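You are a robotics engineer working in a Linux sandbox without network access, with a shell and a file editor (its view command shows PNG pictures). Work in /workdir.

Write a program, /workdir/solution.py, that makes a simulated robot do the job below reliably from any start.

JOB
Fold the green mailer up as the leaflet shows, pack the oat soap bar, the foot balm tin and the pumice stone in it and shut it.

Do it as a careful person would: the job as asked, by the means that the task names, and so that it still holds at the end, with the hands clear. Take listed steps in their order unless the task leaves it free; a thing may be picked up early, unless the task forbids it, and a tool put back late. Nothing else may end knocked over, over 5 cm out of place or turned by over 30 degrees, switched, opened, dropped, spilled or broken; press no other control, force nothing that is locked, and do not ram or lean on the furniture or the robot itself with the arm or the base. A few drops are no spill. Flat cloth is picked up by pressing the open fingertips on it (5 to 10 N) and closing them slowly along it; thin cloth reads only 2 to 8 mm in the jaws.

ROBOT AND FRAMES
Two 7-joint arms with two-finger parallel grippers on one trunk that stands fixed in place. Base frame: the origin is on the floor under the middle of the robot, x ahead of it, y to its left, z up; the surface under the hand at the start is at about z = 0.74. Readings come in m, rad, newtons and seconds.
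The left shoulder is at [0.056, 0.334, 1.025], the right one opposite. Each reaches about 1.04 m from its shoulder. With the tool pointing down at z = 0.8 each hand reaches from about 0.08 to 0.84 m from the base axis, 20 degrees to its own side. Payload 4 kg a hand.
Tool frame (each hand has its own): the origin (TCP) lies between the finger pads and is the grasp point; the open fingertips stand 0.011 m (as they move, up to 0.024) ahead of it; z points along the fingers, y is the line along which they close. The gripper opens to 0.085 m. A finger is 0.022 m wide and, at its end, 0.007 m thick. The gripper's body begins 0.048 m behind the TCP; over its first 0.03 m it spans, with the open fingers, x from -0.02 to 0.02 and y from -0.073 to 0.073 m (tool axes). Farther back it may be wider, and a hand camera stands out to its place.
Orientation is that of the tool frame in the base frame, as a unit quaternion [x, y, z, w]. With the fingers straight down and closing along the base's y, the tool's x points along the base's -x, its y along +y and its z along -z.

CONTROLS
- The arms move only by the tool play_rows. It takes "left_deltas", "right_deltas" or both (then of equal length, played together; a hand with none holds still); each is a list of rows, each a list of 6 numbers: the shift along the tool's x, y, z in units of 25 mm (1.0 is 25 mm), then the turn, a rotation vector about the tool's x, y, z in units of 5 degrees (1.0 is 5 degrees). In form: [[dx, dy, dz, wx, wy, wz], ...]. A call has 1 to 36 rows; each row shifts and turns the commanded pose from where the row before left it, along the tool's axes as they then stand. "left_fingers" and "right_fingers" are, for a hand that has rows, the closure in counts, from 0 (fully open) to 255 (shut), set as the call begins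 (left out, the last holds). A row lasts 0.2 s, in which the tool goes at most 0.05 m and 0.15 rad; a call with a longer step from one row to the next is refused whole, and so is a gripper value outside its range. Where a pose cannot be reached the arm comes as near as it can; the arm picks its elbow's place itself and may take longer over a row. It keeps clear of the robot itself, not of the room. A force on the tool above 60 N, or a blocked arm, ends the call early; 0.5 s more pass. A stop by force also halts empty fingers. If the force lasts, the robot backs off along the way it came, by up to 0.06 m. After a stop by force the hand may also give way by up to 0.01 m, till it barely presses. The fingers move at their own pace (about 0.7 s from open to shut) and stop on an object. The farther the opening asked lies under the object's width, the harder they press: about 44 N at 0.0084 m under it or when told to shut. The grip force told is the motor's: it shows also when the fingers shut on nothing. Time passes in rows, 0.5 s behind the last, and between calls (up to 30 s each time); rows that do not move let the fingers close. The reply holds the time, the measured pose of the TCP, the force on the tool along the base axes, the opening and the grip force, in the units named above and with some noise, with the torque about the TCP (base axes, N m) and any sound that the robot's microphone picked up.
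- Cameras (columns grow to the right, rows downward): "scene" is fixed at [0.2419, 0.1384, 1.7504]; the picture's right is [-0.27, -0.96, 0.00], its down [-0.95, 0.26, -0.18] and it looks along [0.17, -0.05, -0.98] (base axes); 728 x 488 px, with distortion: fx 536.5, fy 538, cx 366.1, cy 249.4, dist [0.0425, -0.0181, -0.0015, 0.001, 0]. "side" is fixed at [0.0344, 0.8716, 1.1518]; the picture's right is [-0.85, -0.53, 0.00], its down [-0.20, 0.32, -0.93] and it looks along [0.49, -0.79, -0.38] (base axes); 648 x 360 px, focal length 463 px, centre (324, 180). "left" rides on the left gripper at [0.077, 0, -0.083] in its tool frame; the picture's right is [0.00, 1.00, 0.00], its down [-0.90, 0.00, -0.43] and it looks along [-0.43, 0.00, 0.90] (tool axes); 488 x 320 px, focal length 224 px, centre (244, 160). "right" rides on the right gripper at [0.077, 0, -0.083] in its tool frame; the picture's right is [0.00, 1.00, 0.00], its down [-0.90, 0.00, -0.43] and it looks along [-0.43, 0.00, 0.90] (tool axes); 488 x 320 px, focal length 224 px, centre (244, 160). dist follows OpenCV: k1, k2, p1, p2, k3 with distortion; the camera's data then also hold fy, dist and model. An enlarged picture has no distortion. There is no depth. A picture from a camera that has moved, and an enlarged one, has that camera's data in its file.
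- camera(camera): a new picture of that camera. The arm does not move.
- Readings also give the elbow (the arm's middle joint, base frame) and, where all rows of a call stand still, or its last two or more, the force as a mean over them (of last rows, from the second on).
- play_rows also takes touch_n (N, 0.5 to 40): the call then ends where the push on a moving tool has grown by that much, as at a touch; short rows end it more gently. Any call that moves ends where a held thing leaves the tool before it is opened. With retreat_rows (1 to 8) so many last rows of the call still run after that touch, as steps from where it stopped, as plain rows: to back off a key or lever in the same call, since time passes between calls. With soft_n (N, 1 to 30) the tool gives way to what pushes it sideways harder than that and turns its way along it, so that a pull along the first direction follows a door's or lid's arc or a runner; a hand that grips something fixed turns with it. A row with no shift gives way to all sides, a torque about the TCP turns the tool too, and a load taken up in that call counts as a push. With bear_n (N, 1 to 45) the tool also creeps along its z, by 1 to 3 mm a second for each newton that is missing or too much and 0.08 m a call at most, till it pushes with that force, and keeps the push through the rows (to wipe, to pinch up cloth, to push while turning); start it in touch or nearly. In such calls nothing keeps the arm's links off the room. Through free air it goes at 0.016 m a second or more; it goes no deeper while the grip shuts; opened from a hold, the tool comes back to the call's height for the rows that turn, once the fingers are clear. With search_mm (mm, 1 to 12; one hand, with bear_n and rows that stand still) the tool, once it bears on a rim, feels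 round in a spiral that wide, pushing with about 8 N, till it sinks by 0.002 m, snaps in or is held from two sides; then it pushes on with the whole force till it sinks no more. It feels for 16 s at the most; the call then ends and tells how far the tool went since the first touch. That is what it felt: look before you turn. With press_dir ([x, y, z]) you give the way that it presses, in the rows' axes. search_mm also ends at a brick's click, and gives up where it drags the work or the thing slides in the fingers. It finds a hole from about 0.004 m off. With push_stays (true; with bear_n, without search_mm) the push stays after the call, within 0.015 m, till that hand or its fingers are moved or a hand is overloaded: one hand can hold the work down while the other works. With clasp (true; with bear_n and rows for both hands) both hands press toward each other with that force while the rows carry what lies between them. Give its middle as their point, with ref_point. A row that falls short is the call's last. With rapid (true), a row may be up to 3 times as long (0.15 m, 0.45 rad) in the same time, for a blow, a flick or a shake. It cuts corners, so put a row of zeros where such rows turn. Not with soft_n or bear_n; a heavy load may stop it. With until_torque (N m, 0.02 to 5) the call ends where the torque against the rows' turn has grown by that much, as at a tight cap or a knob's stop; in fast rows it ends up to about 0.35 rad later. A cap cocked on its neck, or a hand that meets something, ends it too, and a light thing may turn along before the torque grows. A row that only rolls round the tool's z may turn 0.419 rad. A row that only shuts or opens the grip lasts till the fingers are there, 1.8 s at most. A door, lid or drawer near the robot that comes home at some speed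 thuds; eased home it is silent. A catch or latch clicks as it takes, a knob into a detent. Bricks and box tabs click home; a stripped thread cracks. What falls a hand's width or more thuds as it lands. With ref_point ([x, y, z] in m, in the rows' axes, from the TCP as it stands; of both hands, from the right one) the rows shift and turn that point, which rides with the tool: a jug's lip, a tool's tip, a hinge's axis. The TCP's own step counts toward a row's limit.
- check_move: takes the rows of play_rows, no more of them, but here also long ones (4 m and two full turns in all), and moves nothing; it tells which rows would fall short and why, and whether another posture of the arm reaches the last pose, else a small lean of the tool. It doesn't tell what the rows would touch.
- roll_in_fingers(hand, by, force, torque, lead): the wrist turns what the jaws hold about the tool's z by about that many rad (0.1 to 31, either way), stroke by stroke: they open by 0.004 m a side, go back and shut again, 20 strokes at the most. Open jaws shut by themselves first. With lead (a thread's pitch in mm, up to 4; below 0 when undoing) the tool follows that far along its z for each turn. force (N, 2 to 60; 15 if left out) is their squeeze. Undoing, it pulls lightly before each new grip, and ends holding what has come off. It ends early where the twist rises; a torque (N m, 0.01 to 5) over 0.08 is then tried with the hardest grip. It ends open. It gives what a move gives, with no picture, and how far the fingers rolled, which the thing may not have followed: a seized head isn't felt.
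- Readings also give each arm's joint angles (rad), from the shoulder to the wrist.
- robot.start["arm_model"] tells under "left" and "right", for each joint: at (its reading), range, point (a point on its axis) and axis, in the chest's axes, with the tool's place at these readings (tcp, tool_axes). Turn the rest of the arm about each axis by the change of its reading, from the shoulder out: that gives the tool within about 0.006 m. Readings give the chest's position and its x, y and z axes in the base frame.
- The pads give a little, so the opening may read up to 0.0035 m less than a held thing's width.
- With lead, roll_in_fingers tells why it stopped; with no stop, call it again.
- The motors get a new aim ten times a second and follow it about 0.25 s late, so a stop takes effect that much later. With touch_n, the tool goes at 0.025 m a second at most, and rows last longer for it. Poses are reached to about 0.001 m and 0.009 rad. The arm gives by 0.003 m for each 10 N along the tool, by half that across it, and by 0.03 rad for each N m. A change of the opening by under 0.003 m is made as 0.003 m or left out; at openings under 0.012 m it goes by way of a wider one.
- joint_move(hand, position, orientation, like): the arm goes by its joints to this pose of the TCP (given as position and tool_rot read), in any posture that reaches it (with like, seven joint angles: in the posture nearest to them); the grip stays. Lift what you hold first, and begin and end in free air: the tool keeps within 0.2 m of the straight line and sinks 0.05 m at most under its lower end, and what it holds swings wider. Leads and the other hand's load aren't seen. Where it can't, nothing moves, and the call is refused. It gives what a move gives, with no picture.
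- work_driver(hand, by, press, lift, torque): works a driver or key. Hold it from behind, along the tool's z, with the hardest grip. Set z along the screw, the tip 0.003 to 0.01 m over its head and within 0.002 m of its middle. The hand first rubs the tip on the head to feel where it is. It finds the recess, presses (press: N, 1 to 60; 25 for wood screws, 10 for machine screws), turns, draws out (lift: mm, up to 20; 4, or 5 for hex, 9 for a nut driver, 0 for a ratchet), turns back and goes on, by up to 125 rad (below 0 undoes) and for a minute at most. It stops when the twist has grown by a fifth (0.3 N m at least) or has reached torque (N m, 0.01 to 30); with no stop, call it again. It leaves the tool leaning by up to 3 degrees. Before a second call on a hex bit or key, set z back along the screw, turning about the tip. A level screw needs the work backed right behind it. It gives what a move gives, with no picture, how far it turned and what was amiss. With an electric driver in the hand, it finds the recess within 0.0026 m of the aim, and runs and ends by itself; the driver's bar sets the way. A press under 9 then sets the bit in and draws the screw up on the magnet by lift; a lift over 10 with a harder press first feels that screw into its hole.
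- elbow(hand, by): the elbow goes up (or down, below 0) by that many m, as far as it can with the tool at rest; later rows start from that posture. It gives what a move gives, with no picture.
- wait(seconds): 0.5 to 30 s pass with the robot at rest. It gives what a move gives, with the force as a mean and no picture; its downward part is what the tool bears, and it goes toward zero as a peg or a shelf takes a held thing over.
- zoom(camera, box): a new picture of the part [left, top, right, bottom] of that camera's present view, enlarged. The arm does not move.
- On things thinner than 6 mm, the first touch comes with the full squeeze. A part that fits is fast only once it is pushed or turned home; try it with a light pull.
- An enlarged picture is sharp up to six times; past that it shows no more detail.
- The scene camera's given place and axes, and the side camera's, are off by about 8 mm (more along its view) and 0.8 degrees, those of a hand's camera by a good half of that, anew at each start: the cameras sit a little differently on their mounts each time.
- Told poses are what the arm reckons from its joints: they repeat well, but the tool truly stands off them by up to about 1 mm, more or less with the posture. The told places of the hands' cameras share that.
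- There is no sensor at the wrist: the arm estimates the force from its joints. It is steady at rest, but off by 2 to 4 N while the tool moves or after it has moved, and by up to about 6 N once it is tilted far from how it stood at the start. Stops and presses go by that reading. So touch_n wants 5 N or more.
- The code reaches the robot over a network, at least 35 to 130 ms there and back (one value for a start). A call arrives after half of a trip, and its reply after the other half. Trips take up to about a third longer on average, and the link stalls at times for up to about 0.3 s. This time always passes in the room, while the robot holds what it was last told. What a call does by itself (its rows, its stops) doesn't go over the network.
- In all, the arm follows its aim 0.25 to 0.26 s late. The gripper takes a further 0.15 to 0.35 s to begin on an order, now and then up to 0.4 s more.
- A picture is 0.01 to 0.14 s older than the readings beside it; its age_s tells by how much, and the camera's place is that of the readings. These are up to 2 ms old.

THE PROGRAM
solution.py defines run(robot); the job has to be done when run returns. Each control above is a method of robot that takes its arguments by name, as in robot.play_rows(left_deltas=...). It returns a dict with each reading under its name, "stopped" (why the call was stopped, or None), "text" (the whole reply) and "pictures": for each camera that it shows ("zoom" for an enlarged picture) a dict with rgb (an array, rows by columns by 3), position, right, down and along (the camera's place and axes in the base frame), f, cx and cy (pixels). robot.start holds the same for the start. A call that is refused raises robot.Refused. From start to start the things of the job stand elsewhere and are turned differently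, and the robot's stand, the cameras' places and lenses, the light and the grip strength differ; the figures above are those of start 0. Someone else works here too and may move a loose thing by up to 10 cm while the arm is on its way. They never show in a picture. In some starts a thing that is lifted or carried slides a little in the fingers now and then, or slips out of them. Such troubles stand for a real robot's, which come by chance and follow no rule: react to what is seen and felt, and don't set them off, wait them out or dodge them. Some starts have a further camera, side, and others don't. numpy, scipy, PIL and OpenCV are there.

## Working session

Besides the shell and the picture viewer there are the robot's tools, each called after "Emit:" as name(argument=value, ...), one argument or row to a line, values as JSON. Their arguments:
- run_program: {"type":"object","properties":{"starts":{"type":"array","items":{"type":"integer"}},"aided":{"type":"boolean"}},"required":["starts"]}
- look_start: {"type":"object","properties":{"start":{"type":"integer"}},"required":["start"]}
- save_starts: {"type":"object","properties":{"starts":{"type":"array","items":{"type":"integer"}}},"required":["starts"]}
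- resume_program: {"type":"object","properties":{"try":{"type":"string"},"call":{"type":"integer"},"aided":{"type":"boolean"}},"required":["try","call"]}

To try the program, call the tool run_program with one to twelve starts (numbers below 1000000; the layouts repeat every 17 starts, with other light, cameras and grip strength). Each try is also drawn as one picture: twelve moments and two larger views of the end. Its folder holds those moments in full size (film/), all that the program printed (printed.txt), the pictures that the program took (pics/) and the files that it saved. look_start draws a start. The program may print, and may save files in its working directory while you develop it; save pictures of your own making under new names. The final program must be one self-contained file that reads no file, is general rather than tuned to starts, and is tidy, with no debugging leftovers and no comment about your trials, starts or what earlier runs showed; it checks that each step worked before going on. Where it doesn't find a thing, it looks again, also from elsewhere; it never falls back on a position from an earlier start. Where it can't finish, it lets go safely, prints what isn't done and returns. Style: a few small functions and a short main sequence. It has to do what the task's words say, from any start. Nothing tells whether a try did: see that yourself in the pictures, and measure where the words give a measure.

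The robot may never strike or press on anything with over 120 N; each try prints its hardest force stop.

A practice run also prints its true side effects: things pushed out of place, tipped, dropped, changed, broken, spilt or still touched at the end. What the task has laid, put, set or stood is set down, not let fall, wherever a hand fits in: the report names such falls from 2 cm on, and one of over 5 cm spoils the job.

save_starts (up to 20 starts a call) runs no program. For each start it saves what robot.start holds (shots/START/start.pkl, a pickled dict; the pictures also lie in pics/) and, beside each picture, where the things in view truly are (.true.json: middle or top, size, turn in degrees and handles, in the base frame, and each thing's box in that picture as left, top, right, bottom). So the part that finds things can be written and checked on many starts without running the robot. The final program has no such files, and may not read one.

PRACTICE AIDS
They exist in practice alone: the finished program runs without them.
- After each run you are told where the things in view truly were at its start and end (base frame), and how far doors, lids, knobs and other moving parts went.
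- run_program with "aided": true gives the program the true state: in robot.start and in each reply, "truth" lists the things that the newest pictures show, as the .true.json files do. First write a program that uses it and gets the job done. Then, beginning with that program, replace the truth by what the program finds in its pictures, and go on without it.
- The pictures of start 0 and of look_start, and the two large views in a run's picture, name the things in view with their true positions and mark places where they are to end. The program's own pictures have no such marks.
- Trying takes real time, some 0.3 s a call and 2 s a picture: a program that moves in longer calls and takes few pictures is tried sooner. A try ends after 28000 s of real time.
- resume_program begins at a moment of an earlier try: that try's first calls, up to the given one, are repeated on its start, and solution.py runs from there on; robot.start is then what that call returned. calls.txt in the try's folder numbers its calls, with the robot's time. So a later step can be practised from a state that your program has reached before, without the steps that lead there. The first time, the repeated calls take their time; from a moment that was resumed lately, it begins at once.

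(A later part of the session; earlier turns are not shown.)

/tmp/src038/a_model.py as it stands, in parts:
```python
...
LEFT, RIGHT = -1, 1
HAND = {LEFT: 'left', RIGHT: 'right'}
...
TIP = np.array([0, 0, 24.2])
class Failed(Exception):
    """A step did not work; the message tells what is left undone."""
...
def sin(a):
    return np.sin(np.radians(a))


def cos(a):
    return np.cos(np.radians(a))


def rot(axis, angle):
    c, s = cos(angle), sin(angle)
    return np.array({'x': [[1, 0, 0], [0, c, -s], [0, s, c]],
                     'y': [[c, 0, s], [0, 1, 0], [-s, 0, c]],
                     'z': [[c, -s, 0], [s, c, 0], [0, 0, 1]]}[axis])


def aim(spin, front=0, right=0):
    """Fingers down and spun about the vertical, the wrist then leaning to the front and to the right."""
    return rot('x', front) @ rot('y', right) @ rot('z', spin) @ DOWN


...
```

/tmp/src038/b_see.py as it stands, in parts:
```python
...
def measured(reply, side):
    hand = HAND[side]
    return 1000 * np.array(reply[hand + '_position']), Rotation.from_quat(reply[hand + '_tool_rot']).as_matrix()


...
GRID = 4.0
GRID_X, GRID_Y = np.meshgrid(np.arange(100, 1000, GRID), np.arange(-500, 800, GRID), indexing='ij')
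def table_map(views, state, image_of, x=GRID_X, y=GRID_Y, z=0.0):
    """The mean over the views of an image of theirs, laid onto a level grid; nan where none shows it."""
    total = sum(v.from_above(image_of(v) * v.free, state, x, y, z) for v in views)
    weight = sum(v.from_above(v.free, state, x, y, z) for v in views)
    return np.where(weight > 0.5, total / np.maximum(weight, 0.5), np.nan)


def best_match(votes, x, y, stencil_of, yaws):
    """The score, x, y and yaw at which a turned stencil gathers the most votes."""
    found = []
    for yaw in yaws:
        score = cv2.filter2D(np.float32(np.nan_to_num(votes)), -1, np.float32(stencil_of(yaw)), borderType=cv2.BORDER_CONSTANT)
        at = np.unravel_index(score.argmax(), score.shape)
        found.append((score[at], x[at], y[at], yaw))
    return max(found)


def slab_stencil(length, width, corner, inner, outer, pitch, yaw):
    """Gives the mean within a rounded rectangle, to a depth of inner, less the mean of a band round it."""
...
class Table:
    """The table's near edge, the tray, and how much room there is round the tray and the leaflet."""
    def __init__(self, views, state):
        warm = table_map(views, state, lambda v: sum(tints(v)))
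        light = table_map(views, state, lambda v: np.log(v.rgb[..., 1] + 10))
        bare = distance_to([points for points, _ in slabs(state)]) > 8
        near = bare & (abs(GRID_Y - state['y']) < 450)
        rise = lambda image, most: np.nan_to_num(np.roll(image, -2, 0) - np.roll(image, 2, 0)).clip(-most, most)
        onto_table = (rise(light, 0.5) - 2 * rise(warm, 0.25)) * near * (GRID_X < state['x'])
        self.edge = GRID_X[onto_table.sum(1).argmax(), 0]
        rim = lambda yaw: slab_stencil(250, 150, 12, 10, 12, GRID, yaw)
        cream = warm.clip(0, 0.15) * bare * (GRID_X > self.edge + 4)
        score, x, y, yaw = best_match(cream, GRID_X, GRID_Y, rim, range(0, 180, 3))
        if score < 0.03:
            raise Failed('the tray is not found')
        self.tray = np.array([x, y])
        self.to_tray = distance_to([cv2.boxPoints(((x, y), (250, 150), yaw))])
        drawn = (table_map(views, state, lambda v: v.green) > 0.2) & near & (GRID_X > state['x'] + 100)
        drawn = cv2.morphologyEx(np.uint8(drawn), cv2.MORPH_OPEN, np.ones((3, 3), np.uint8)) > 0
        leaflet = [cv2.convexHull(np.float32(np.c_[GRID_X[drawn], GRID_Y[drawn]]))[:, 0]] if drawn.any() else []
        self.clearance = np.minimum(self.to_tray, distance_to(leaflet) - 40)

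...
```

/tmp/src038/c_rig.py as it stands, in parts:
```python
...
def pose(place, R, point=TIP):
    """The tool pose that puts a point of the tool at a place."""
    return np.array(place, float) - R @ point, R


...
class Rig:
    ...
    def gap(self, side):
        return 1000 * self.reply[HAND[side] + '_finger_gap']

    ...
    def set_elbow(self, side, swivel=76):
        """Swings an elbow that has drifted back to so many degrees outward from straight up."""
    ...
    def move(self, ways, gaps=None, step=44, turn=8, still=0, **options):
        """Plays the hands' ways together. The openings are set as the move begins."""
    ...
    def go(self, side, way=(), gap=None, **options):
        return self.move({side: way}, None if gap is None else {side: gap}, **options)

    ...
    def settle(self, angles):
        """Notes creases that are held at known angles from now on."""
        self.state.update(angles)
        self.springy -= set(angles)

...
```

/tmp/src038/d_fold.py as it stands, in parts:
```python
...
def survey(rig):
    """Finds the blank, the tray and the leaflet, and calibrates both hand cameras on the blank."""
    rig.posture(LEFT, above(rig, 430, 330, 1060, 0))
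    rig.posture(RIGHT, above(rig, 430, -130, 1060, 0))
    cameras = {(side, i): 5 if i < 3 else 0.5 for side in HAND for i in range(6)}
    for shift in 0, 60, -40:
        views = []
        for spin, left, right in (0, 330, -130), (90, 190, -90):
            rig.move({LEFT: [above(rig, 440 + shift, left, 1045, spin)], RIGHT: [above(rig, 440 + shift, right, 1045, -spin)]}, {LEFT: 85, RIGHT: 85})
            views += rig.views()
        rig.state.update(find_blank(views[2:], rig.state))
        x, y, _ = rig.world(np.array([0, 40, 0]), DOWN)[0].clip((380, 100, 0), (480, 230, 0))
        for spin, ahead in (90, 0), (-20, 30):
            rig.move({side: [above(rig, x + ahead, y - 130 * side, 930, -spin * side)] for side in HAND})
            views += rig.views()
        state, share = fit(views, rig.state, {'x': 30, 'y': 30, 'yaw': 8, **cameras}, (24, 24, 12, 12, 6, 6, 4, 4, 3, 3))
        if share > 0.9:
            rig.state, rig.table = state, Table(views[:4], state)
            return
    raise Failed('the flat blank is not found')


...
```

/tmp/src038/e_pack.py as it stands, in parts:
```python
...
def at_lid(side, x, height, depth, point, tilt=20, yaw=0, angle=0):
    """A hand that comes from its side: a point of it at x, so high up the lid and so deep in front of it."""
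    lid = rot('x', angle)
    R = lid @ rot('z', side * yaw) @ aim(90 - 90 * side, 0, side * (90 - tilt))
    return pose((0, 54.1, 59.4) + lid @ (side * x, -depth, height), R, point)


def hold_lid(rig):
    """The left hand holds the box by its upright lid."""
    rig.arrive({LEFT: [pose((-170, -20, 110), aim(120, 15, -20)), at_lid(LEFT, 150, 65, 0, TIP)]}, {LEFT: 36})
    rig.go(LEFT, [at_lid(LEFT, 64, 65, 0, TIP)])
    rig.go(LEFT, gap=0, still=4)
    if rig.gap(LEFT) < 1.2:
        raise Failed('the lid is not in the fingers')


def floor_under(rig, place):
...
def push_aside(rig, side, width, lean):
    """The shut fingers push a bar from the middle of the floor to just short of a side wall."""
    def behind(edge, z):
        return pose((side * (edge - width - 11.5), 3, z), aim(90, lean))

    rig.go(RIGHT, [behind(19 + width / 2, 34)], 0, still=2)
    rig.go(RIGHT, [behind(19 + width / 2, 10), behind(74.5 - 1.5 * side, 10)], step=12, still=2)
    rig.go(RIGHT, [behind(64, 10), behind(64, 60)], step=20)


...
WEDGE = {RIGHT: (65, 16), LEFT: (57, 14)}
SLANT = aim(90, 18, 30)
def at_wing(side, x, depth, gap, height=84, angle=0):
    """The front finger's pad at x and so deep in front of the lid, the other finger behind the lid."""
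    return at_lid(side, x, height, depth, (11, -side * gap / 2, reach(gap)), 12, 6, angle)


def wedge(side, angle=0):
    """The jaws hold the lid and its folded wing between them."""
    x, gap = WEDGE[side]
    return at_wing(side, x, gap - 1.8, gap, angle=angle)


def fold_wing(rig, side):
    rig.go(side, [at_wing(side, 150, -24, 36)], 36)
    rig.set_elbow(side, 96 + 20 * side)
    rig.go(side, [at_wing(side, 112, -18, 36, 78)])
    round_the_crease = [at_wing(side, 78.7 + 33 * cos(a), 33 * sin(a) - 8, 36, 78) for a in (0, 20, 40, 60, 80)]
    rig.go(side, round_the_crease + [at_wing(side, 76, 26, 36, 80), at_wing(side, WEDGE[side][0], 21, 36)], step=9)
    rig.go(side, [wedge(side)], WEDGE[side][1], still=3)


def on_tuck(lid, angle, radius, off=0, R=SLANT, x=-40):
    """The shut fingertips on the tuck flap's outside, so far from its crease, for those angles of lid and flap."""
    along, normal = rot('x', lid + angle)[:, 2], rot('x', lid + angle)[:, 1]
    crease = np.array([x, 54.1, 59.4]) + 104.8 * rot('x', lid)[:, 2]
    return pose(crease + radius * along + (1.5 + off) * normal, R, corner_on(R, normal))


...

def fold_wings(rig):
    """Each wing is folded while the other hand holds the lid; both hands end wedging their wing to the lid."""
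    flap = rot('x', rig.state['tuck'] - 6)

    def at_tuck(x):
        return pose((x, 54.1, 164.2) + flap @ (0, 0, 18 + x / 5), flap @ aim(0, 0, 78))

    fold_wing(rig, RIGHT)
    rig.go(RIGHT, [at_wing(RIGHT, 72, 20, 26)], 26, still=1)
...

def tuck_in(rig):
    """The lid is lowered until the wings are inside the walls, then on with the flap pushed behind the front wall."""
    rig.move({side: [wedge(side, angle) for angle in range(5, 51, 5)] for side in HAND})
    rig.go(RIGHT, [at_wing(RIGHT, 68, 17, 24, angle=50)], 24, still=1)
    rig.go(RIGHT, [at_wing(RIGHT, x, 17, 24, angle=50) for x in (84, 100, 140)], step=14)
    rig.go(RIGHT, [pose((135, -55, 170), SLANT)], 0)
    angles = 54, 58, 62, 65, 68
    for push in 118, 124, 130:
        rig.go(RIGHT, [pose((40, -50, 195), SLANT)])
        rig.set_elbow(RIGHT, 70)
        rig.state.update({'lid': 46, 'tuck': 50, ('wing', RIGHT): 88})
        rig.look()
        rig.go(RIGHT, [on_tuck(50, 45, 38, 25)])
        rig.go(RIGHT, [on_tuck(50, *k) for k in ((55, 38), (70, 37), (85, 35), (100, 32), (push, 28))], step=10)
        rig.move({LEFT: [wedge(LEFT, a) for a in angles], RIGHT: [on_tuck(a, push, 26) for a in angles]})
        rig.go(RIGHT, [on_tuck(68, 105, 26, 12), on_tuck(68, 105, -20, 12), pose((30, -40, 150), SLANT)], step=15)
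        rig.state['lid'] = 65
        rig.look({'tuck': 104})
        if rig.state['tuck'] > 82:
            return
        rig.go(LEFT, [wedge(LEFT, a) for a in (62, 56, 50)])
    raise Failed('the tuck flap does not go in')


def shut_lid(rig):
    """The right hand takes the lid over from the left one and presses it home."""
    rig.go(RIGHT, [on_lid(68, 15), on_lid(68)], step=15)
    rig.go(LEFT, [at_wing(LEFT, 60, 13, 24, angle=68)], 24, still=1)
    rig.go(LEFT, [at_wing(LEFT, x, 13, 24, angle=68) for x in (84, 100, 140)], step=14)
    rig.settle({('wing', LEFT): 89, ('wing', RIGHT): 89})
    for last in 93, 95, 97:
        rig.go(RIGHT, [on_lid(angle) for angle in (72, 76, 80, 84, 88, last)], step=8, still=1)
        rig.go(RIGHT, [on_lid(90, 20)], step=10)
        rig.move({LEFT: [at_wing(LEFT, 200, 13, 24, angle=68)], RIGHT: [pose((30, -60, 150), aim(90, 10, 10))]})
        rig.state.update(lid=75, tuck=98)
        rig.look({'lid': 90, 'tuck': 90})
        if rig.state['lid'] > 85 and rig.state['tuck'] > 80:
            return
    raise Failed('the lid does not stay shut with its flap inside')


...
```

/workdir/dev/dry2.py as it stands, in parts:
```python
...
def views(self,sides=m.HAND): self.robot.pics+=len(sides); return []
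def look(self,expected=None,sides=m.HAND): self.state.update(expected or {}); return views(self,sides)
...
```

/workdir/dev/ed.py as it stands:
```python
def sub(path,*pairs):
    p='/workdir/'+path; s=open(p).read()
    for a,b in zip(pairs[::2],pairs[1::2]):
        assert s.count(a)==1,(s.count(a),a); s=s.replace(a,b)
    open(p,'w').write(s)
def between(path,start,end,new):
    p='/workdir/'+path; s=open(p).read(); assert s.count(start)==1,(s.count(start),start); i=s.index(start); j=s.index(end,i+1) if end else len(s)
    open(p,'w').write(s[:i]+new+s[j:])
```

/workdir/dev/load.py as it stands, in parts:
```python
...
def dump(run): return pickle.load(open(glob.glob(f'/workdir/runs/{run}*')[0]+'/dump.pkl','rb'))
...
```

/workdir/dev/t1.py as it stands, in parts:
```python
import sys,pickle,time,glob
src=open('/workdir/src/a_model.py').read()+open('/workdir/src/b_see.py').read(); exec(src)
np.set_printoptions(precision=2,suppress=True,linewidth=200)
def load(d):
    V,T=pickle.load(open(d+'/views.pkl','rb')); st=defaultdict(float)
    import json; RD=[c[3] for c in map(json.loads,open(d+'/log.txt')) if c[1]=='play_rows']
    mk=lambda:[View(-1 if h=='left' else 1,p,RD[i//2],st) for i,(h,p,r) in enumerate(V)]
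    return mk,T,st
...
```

```bash
cd /workdir && cat > /tmp/e.py <<'E'
exec(open('/workdir/dev/ed.py').read())
sub('src/b_see.py',
'''def best_match(votes, x, y, stencil_of, yaws):
''','''def best_match(votes, x, y, stencil_of, yaws, handicap=0):
''',
'''borderType=cv2.BORDER_CONSTANT)
''','''borderType=cv2.BORDER_CONSTANT) - handicap
''',
'''        rim = lambda yaw: slab_stencil(250, 150, 12, 10, 12, GRID, yaw)
        cream = warm.clip(0, 0.15) * bare * (GRID_X > self.edge + 4)
        score, x, y, yaw = best_match(cream, GRID_X, GRID_Y, rim, range(0, 180, 3))
        if score < 0.03:
            raise Failed('the tray is not found')
        self.tray = np.array([x, y])
''','''        ridge = cv2.morphologyEx(np.float32(np.nan_to_num(warm)).clip(0), cv2.MORPH_TOPHAT, np.ones((7, 7)))
        cream = (warm.clip(0, 0.15) + 2 * ridge.clip(0, 0.1)) * bare * (GRID_X > self.edge + 4)
        tin = cv2.morphologyEx(np.uint8(table_map(views, state, purple, z=25) > 0.4), cv2.MORPH_OPEN, np.ones((4, 4)))
        to_tin = cv2.distanceTransform(1 - tin, cv2.DIST_L2, 5) * GRID
        rim = lambda yaw: slab_stencil(250, 150, 12, 10, 12, GRID, yaw)
        score, x, y, yaw = best_match(cream, GRID_X, GRID_Y, rim, range(0, 180, 3), np.clip((to_tin - 70) / 2000, 0, 0.07))
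        self.tray = np.array([x, y]) if score > 0.05 else None
        self.score = score
''')
sub('src/d_fold.py',
'''        if share > 0.9:
            rig.state, rig.table = state, Table(views[:4], state)
            return
    raise Failed('the flat blank is not found')''','''        table = Table(views[:4], state)
        if share > 0.9 and table.tray is not None:
            rig.state, rig.table = state, table
            return
    raise Failed('the flat blank or the tray is not found')''')
sub('src/e_pack.py',
'''    rig.go(LEFT, [at_lid(LEFT, 64, 65, 0, TIP)])
''','''    rig.go(LEFT, [at_lid(LEFT, 61, 67, 0, TIP)])
''',
'''        raise Failed('the lid is not in the fingers')
''','''        raise Failed('the lid is not in the fingers')
    rig.look()
''',
'(edge - width - 11.5)','(edge - width - 13)',
'''    rig.go(RIGHT, [behind(19 + width / 2, 34)], 0, still=2)
    rig.go(RIGHT, [behind(19 + width / 2, 10), behind(74.5 - 1.5 * side, 10)], step=12, still=2)
    rig.go(RIGHT, [behind(64, 10), behind(64, 60)], step=20)
''','''    rig.go(RIGHT, [behind(21 + width / 2, 34)], 0, still=2)
    rig.go(RIGHT, [behind(21 + width / 2, 10), behind(71.5, 10)], step=12, still=2)
    rig.go(RIGHT, [behind(64, 10), behind(64, 60)], step=20)
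''')
between('src/e_pack.py','def fold_wing(rig, side):','def on_tuck(','''def at_tuck(rig, side, x):
    """A hand that comes from its side, the tuck flap's plane between its fingers and their tips at x."""
    flap = rot('x', rig.state['tuck'] - 6)
    return pose((side * x, 54.1, 164.2) + flap @ (0, 0, 18 + x / 5), flap @ aim(90 - 90 * side, 0, 78 * side))


''')
sub('src/e_pack.py','R=SLANT, x=-40','R=SLANT, x=-55')
between('src/e_pack.py','def fold_wings(rig):','def tuck_in(','''def hold_tuck(rig, side):
    rig.go(side, [at_tuck(rig, side, 15)], step=25)
    rig.go(side, gap=0, still=4)
    if rig.gap(side) < 1.2:
        raise Failed('the tuck flap is not in the fingers')


def fold_wing(rig, side):
    """One finger sweeps a wing round its crease, and the jaws squeeze it against the lid."""
    for radius in 33, 38, 38:
        rig.go(side, [at_wing(side, 150, -24, 36)], 36)
        rig.set_elbow(side, 96 + 20 * side)
        rig.go(side, [at_wing(side, 112, -18, 36, 78)])
        sweep = [at_wing(side, 78.7 + radius * cos(a), radius * sin(a) - 8, 36, 78) for a in (0, 20, 40, 60, 80)]
        rig.go(side, sweep + [at_wing(side, 76, 26, 36, 80), at_wing(side, WEDGE[side][0], 21, 36)], step=9)
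        rig.go(side, [wedge(side)], WEDGE[side][1], still=3)
        rig.go(side, [at_wing(side, 72, 20, 26)], 26, still=1)
        rig.go(side, [at_wing(side, 120, 20, 26)], step=15)
        rig.go(side, [at_tuck(rig, side, 120)], 32)
        rig.look({('wing', side): 65})
        if rig.state['wing', side] > 20:
            return rig.settle({('wing', side): 65})
        rig.go(side, [at_wing(side, 150, 20, 26)])
    raise Failed(f'the {HAND[side]} wing is not folded')


def fold_wings(rig):
    """Each wing is folded while the other hand holds the tuck flap; then both hands wedge their wing to the lid."""
    rig.go(LEFT, gap=32, still=2)
    rig.go(LEFT, [at_lid(LEFT, 150, 65, 0, TIP), at_tuck(rig, LEFT, 120)])
    rig.look()
    for side in RIGHT, LEFT:
        hold_tuck(rig, -side)
        fold_wing(rig, side)
        rig.go(-side, gap=26, still=2)
        rig.go(-side, [at_tuck(rig, -side, 130)])
    rig.move({side: [at_wing(side, 120, 19, 26)] for side in HAND}, {LEFT: 26})
    for side in HAND:
        rig.set_elbow(side, 96 + 20 * side)
    rig.look()
    rig.move({side: [at_wing(side, 95, 19, 26)] for side in HAND})
    rig.move({side: [at_wing(side, WEDGE[side][0] + 3, 19, 26)] for side in HAND}, step=8)
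    rig.move({side: [wedge(side)] for side in HAND}, {side: WEDGE[side][1] for side in HAND}, still=3)


''')
sub('src/e_pack.py','for push in 118, 124, 130:','for push in 124, 130, 136:',
'''        rig.go(RIGHT, [on_tuck(68, 105, 26, 12), on_tuck(68, 105, -20, 12), pose((30, -40, 150), SLANT)], step=15)
''','''        held_up = measured(rig.reply, LEFT)[0][2] - rig.goal[LEFT][0][2]
        rig.go(RIGHT, [on_tuck(68, 105, 26, 12), on_tuck(68, 105, -20, 12), pose((30, -40, 150), SLANT)], step=15)
''',
'''        if rig.state['tuck'] > 82:
''','''        if held_up < 3 and rig.state['tuck'] > 82:
''')
E
python3 /tmp/e.py && sed -i 's/print(d.split(.\/.)\[-1\],t.tray,t.edge/print(d.split("\/")[-1],round(t.score,3),t.tray,t.edge/' dev/tray.py && python3 dev/tray.py 031 037 038; python3 dev/dry2.py 1 2 3 5 9 2>&1 | cut -c1-400
python3 - <<'E'
exec(open('/workdir/dev/load.py').read())
for run,n in (('038_start19',284),('038_start25',284),('038_start22',287),('037_start3',292),('038_start24',281),('038_start27',313)):
    D=dump(run); c=[c for c in D['calls'] if c[0]==n][0]; g=D['snaps'][n]['goal']
    print(run,measured(c[3],-1)[0]-g[-1][0],measured(c[3],1)[0]-g[1][0], 'left_deltas' in c[2] and 'right_deltas' in c[2])
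E
```

```text
031_start0 0.16 [ 392. -124.] 224.0 [ 391. -122.  746.] 89.0
031_start1 0.19 [412. -32.] 220.0 [413. -32. 746.] -109.0
031_start12 0.173 [ 456. -180.] 276.0 [ 455. -176.  746.] -115.0
031_start3 0.118 [ 620. -192.] 372.0 [ 610. -187.  746.] -120.0
031_start9 0.18 [ 468. -116.] 220.0 [ 466. -113.  746.] 138.0
037_start1 0.187 [412. -32.] 220.0 [413. -32. 746.] -109.0
037_start13 0.17 [524. -92.] 320.0 [522. -88. 746.] -75.0
037_start3 0.119 [ 620. -192.] 372.0 [ 610. -187.  746.] -120.0
037_start4 0.193 [444. -48.] 280.0 [443. -48. 746.] 79.0
037_start9 0.179 [ 468. -116.] 224.0 [ 466. -113.  746.] 138.0
038_start19 0.167 [ 440. -132.] 224.0 [ 437. -129.  746.] -71.0
038_start22 0.126 [ 392. -224.] 220.0 [ 391. -218.  746.] -98.0
038_start23 0.168 [ 440. -164.] 272.0 [ 438. -160.  746.] 95.0
038_start24 0.19 [488. -36.] 276.0 [483. -38. 746.] -89.0
038_start25 0.174 [ 488. -140.] 324.0 [ 485. -135.  746.] 87.0
038_start27 0.128 [ 524. -128.] 324.0 [ 519. -128.  746.] -91.0
layout 1 edge 224.0 tray [412. -32.] blank [368, 275, -120] work [409. 295. 477. 295.]
   -> [429. 315. -94.]   -> [409. 295. -90.]   -> [477. 295. -90.]
   t=398 calls=194 pics=80 elbows=19
   left {'raise_back': 'j6=2.04@21', 'roll_left_wall': 'sw=113@60 j7=3.03@66'}
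   right {'fold_wings': 'sw=115@179 w0=-0.69@179 j5=4.22@179', 'tuck_in': 'j5=4.77@188 sw=111@180 w0=-1.00@188', 'shut_lid': 'j5=4.41@194 w0=-1.38@194'}
layout 2 edge 224.0 tray [ 436. -132.] blank [328, 174, -98] work [404. 220. 447. 220.]
   -> [404. 220. -90.]   -> [447. 220. -90.]
   t=396 calls=191 pics=78 elbows=21
   left {'raise_back': 'j6=2.02@18', 'roll_left_wall': 'sw=112@57'}
   right {'fold_wings': 'sw=114@176', 'tuck_in': 'sw=112@177'}
layout 3 edge 372.0 tray [ 612. -188.] blank [559, 157, -29] work [432. 215. 517. 215.]
   -> [472. 215. -55.]   -> [432. 215. -81.]   -> [432. 215. -90.]   -> [517. 215. -90.]
   t=410 calls=197 pics=82 elbows=22
   left {'raise_back': 'j6=2.10@24'}
   right {'fold_wings': 'sw=110@181'}
layout 5 edge 220.0 tray [ 392. -224.] blank [367, 101, -68] work [405. 215. 445. 215.]
   -> [405. 215. -90.]   -> [445. 215. -90.]
   t=397 calls=191 pics=78 elbows=21
   left {'raise_back': 'j6=2.02@18', 'roll_left_wall': 'sw=112@57'}
   right {'fold_wings': 'sw=114@176', 'tuck_in': 'sw=112@177'}
layout 9 edge 228.0 tray [ 468. -116.] blank [390, 303, -108] work [358. 290. 475. 290.]
   -> [358. 290. -90.]   -> [475. 290. -90.]
   t=396 calls=191 pics=78 elbows=20
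   left {'roll_left_wall': 'sw=113@57 j7=3.04@63'}
   right {'fold_wings': 'sw=115@176', 'tuck_in': 'sw=110@177'}
038_start19 [3.  1.3 6.1] [-3.  -1.4  4.3] True
038_start25 [2.9 0.  5.2] [-4.1 -1.4  4.7] True
038_start22 [1.1 0.7 0.5] [-3.8 -1.5 -2.5] True
037_start3 [ 1.2 -0.1  0.8] [-2.8  0.1 -2.4] True
038_start24 [0.9 0.1 0.9] [-1.8 -0.9 -1.4] True
038_start27 [0.  1.7 1.3] [-2.1 -0.9  0.2] True
```

```bash
cd /workdir && cat > /tmp/e.py <<'E'
exec(open('/workdir/dev/ed.py').read())
sub('src/b_see.py','        self.score = score\n','')
sub('src/e_pack.py','(72, 76, 80, 84, 88, last)], step=8, still=1)','(72, 76, 80, 84, 88, last)], step=8, still=1, touch_n=18)')
E
python3 /tmp/e.py; sed -i 's/round(t.score,3),//' dev/tray.py; python3 dev/mk.py dev
```

```text
(no output)
```

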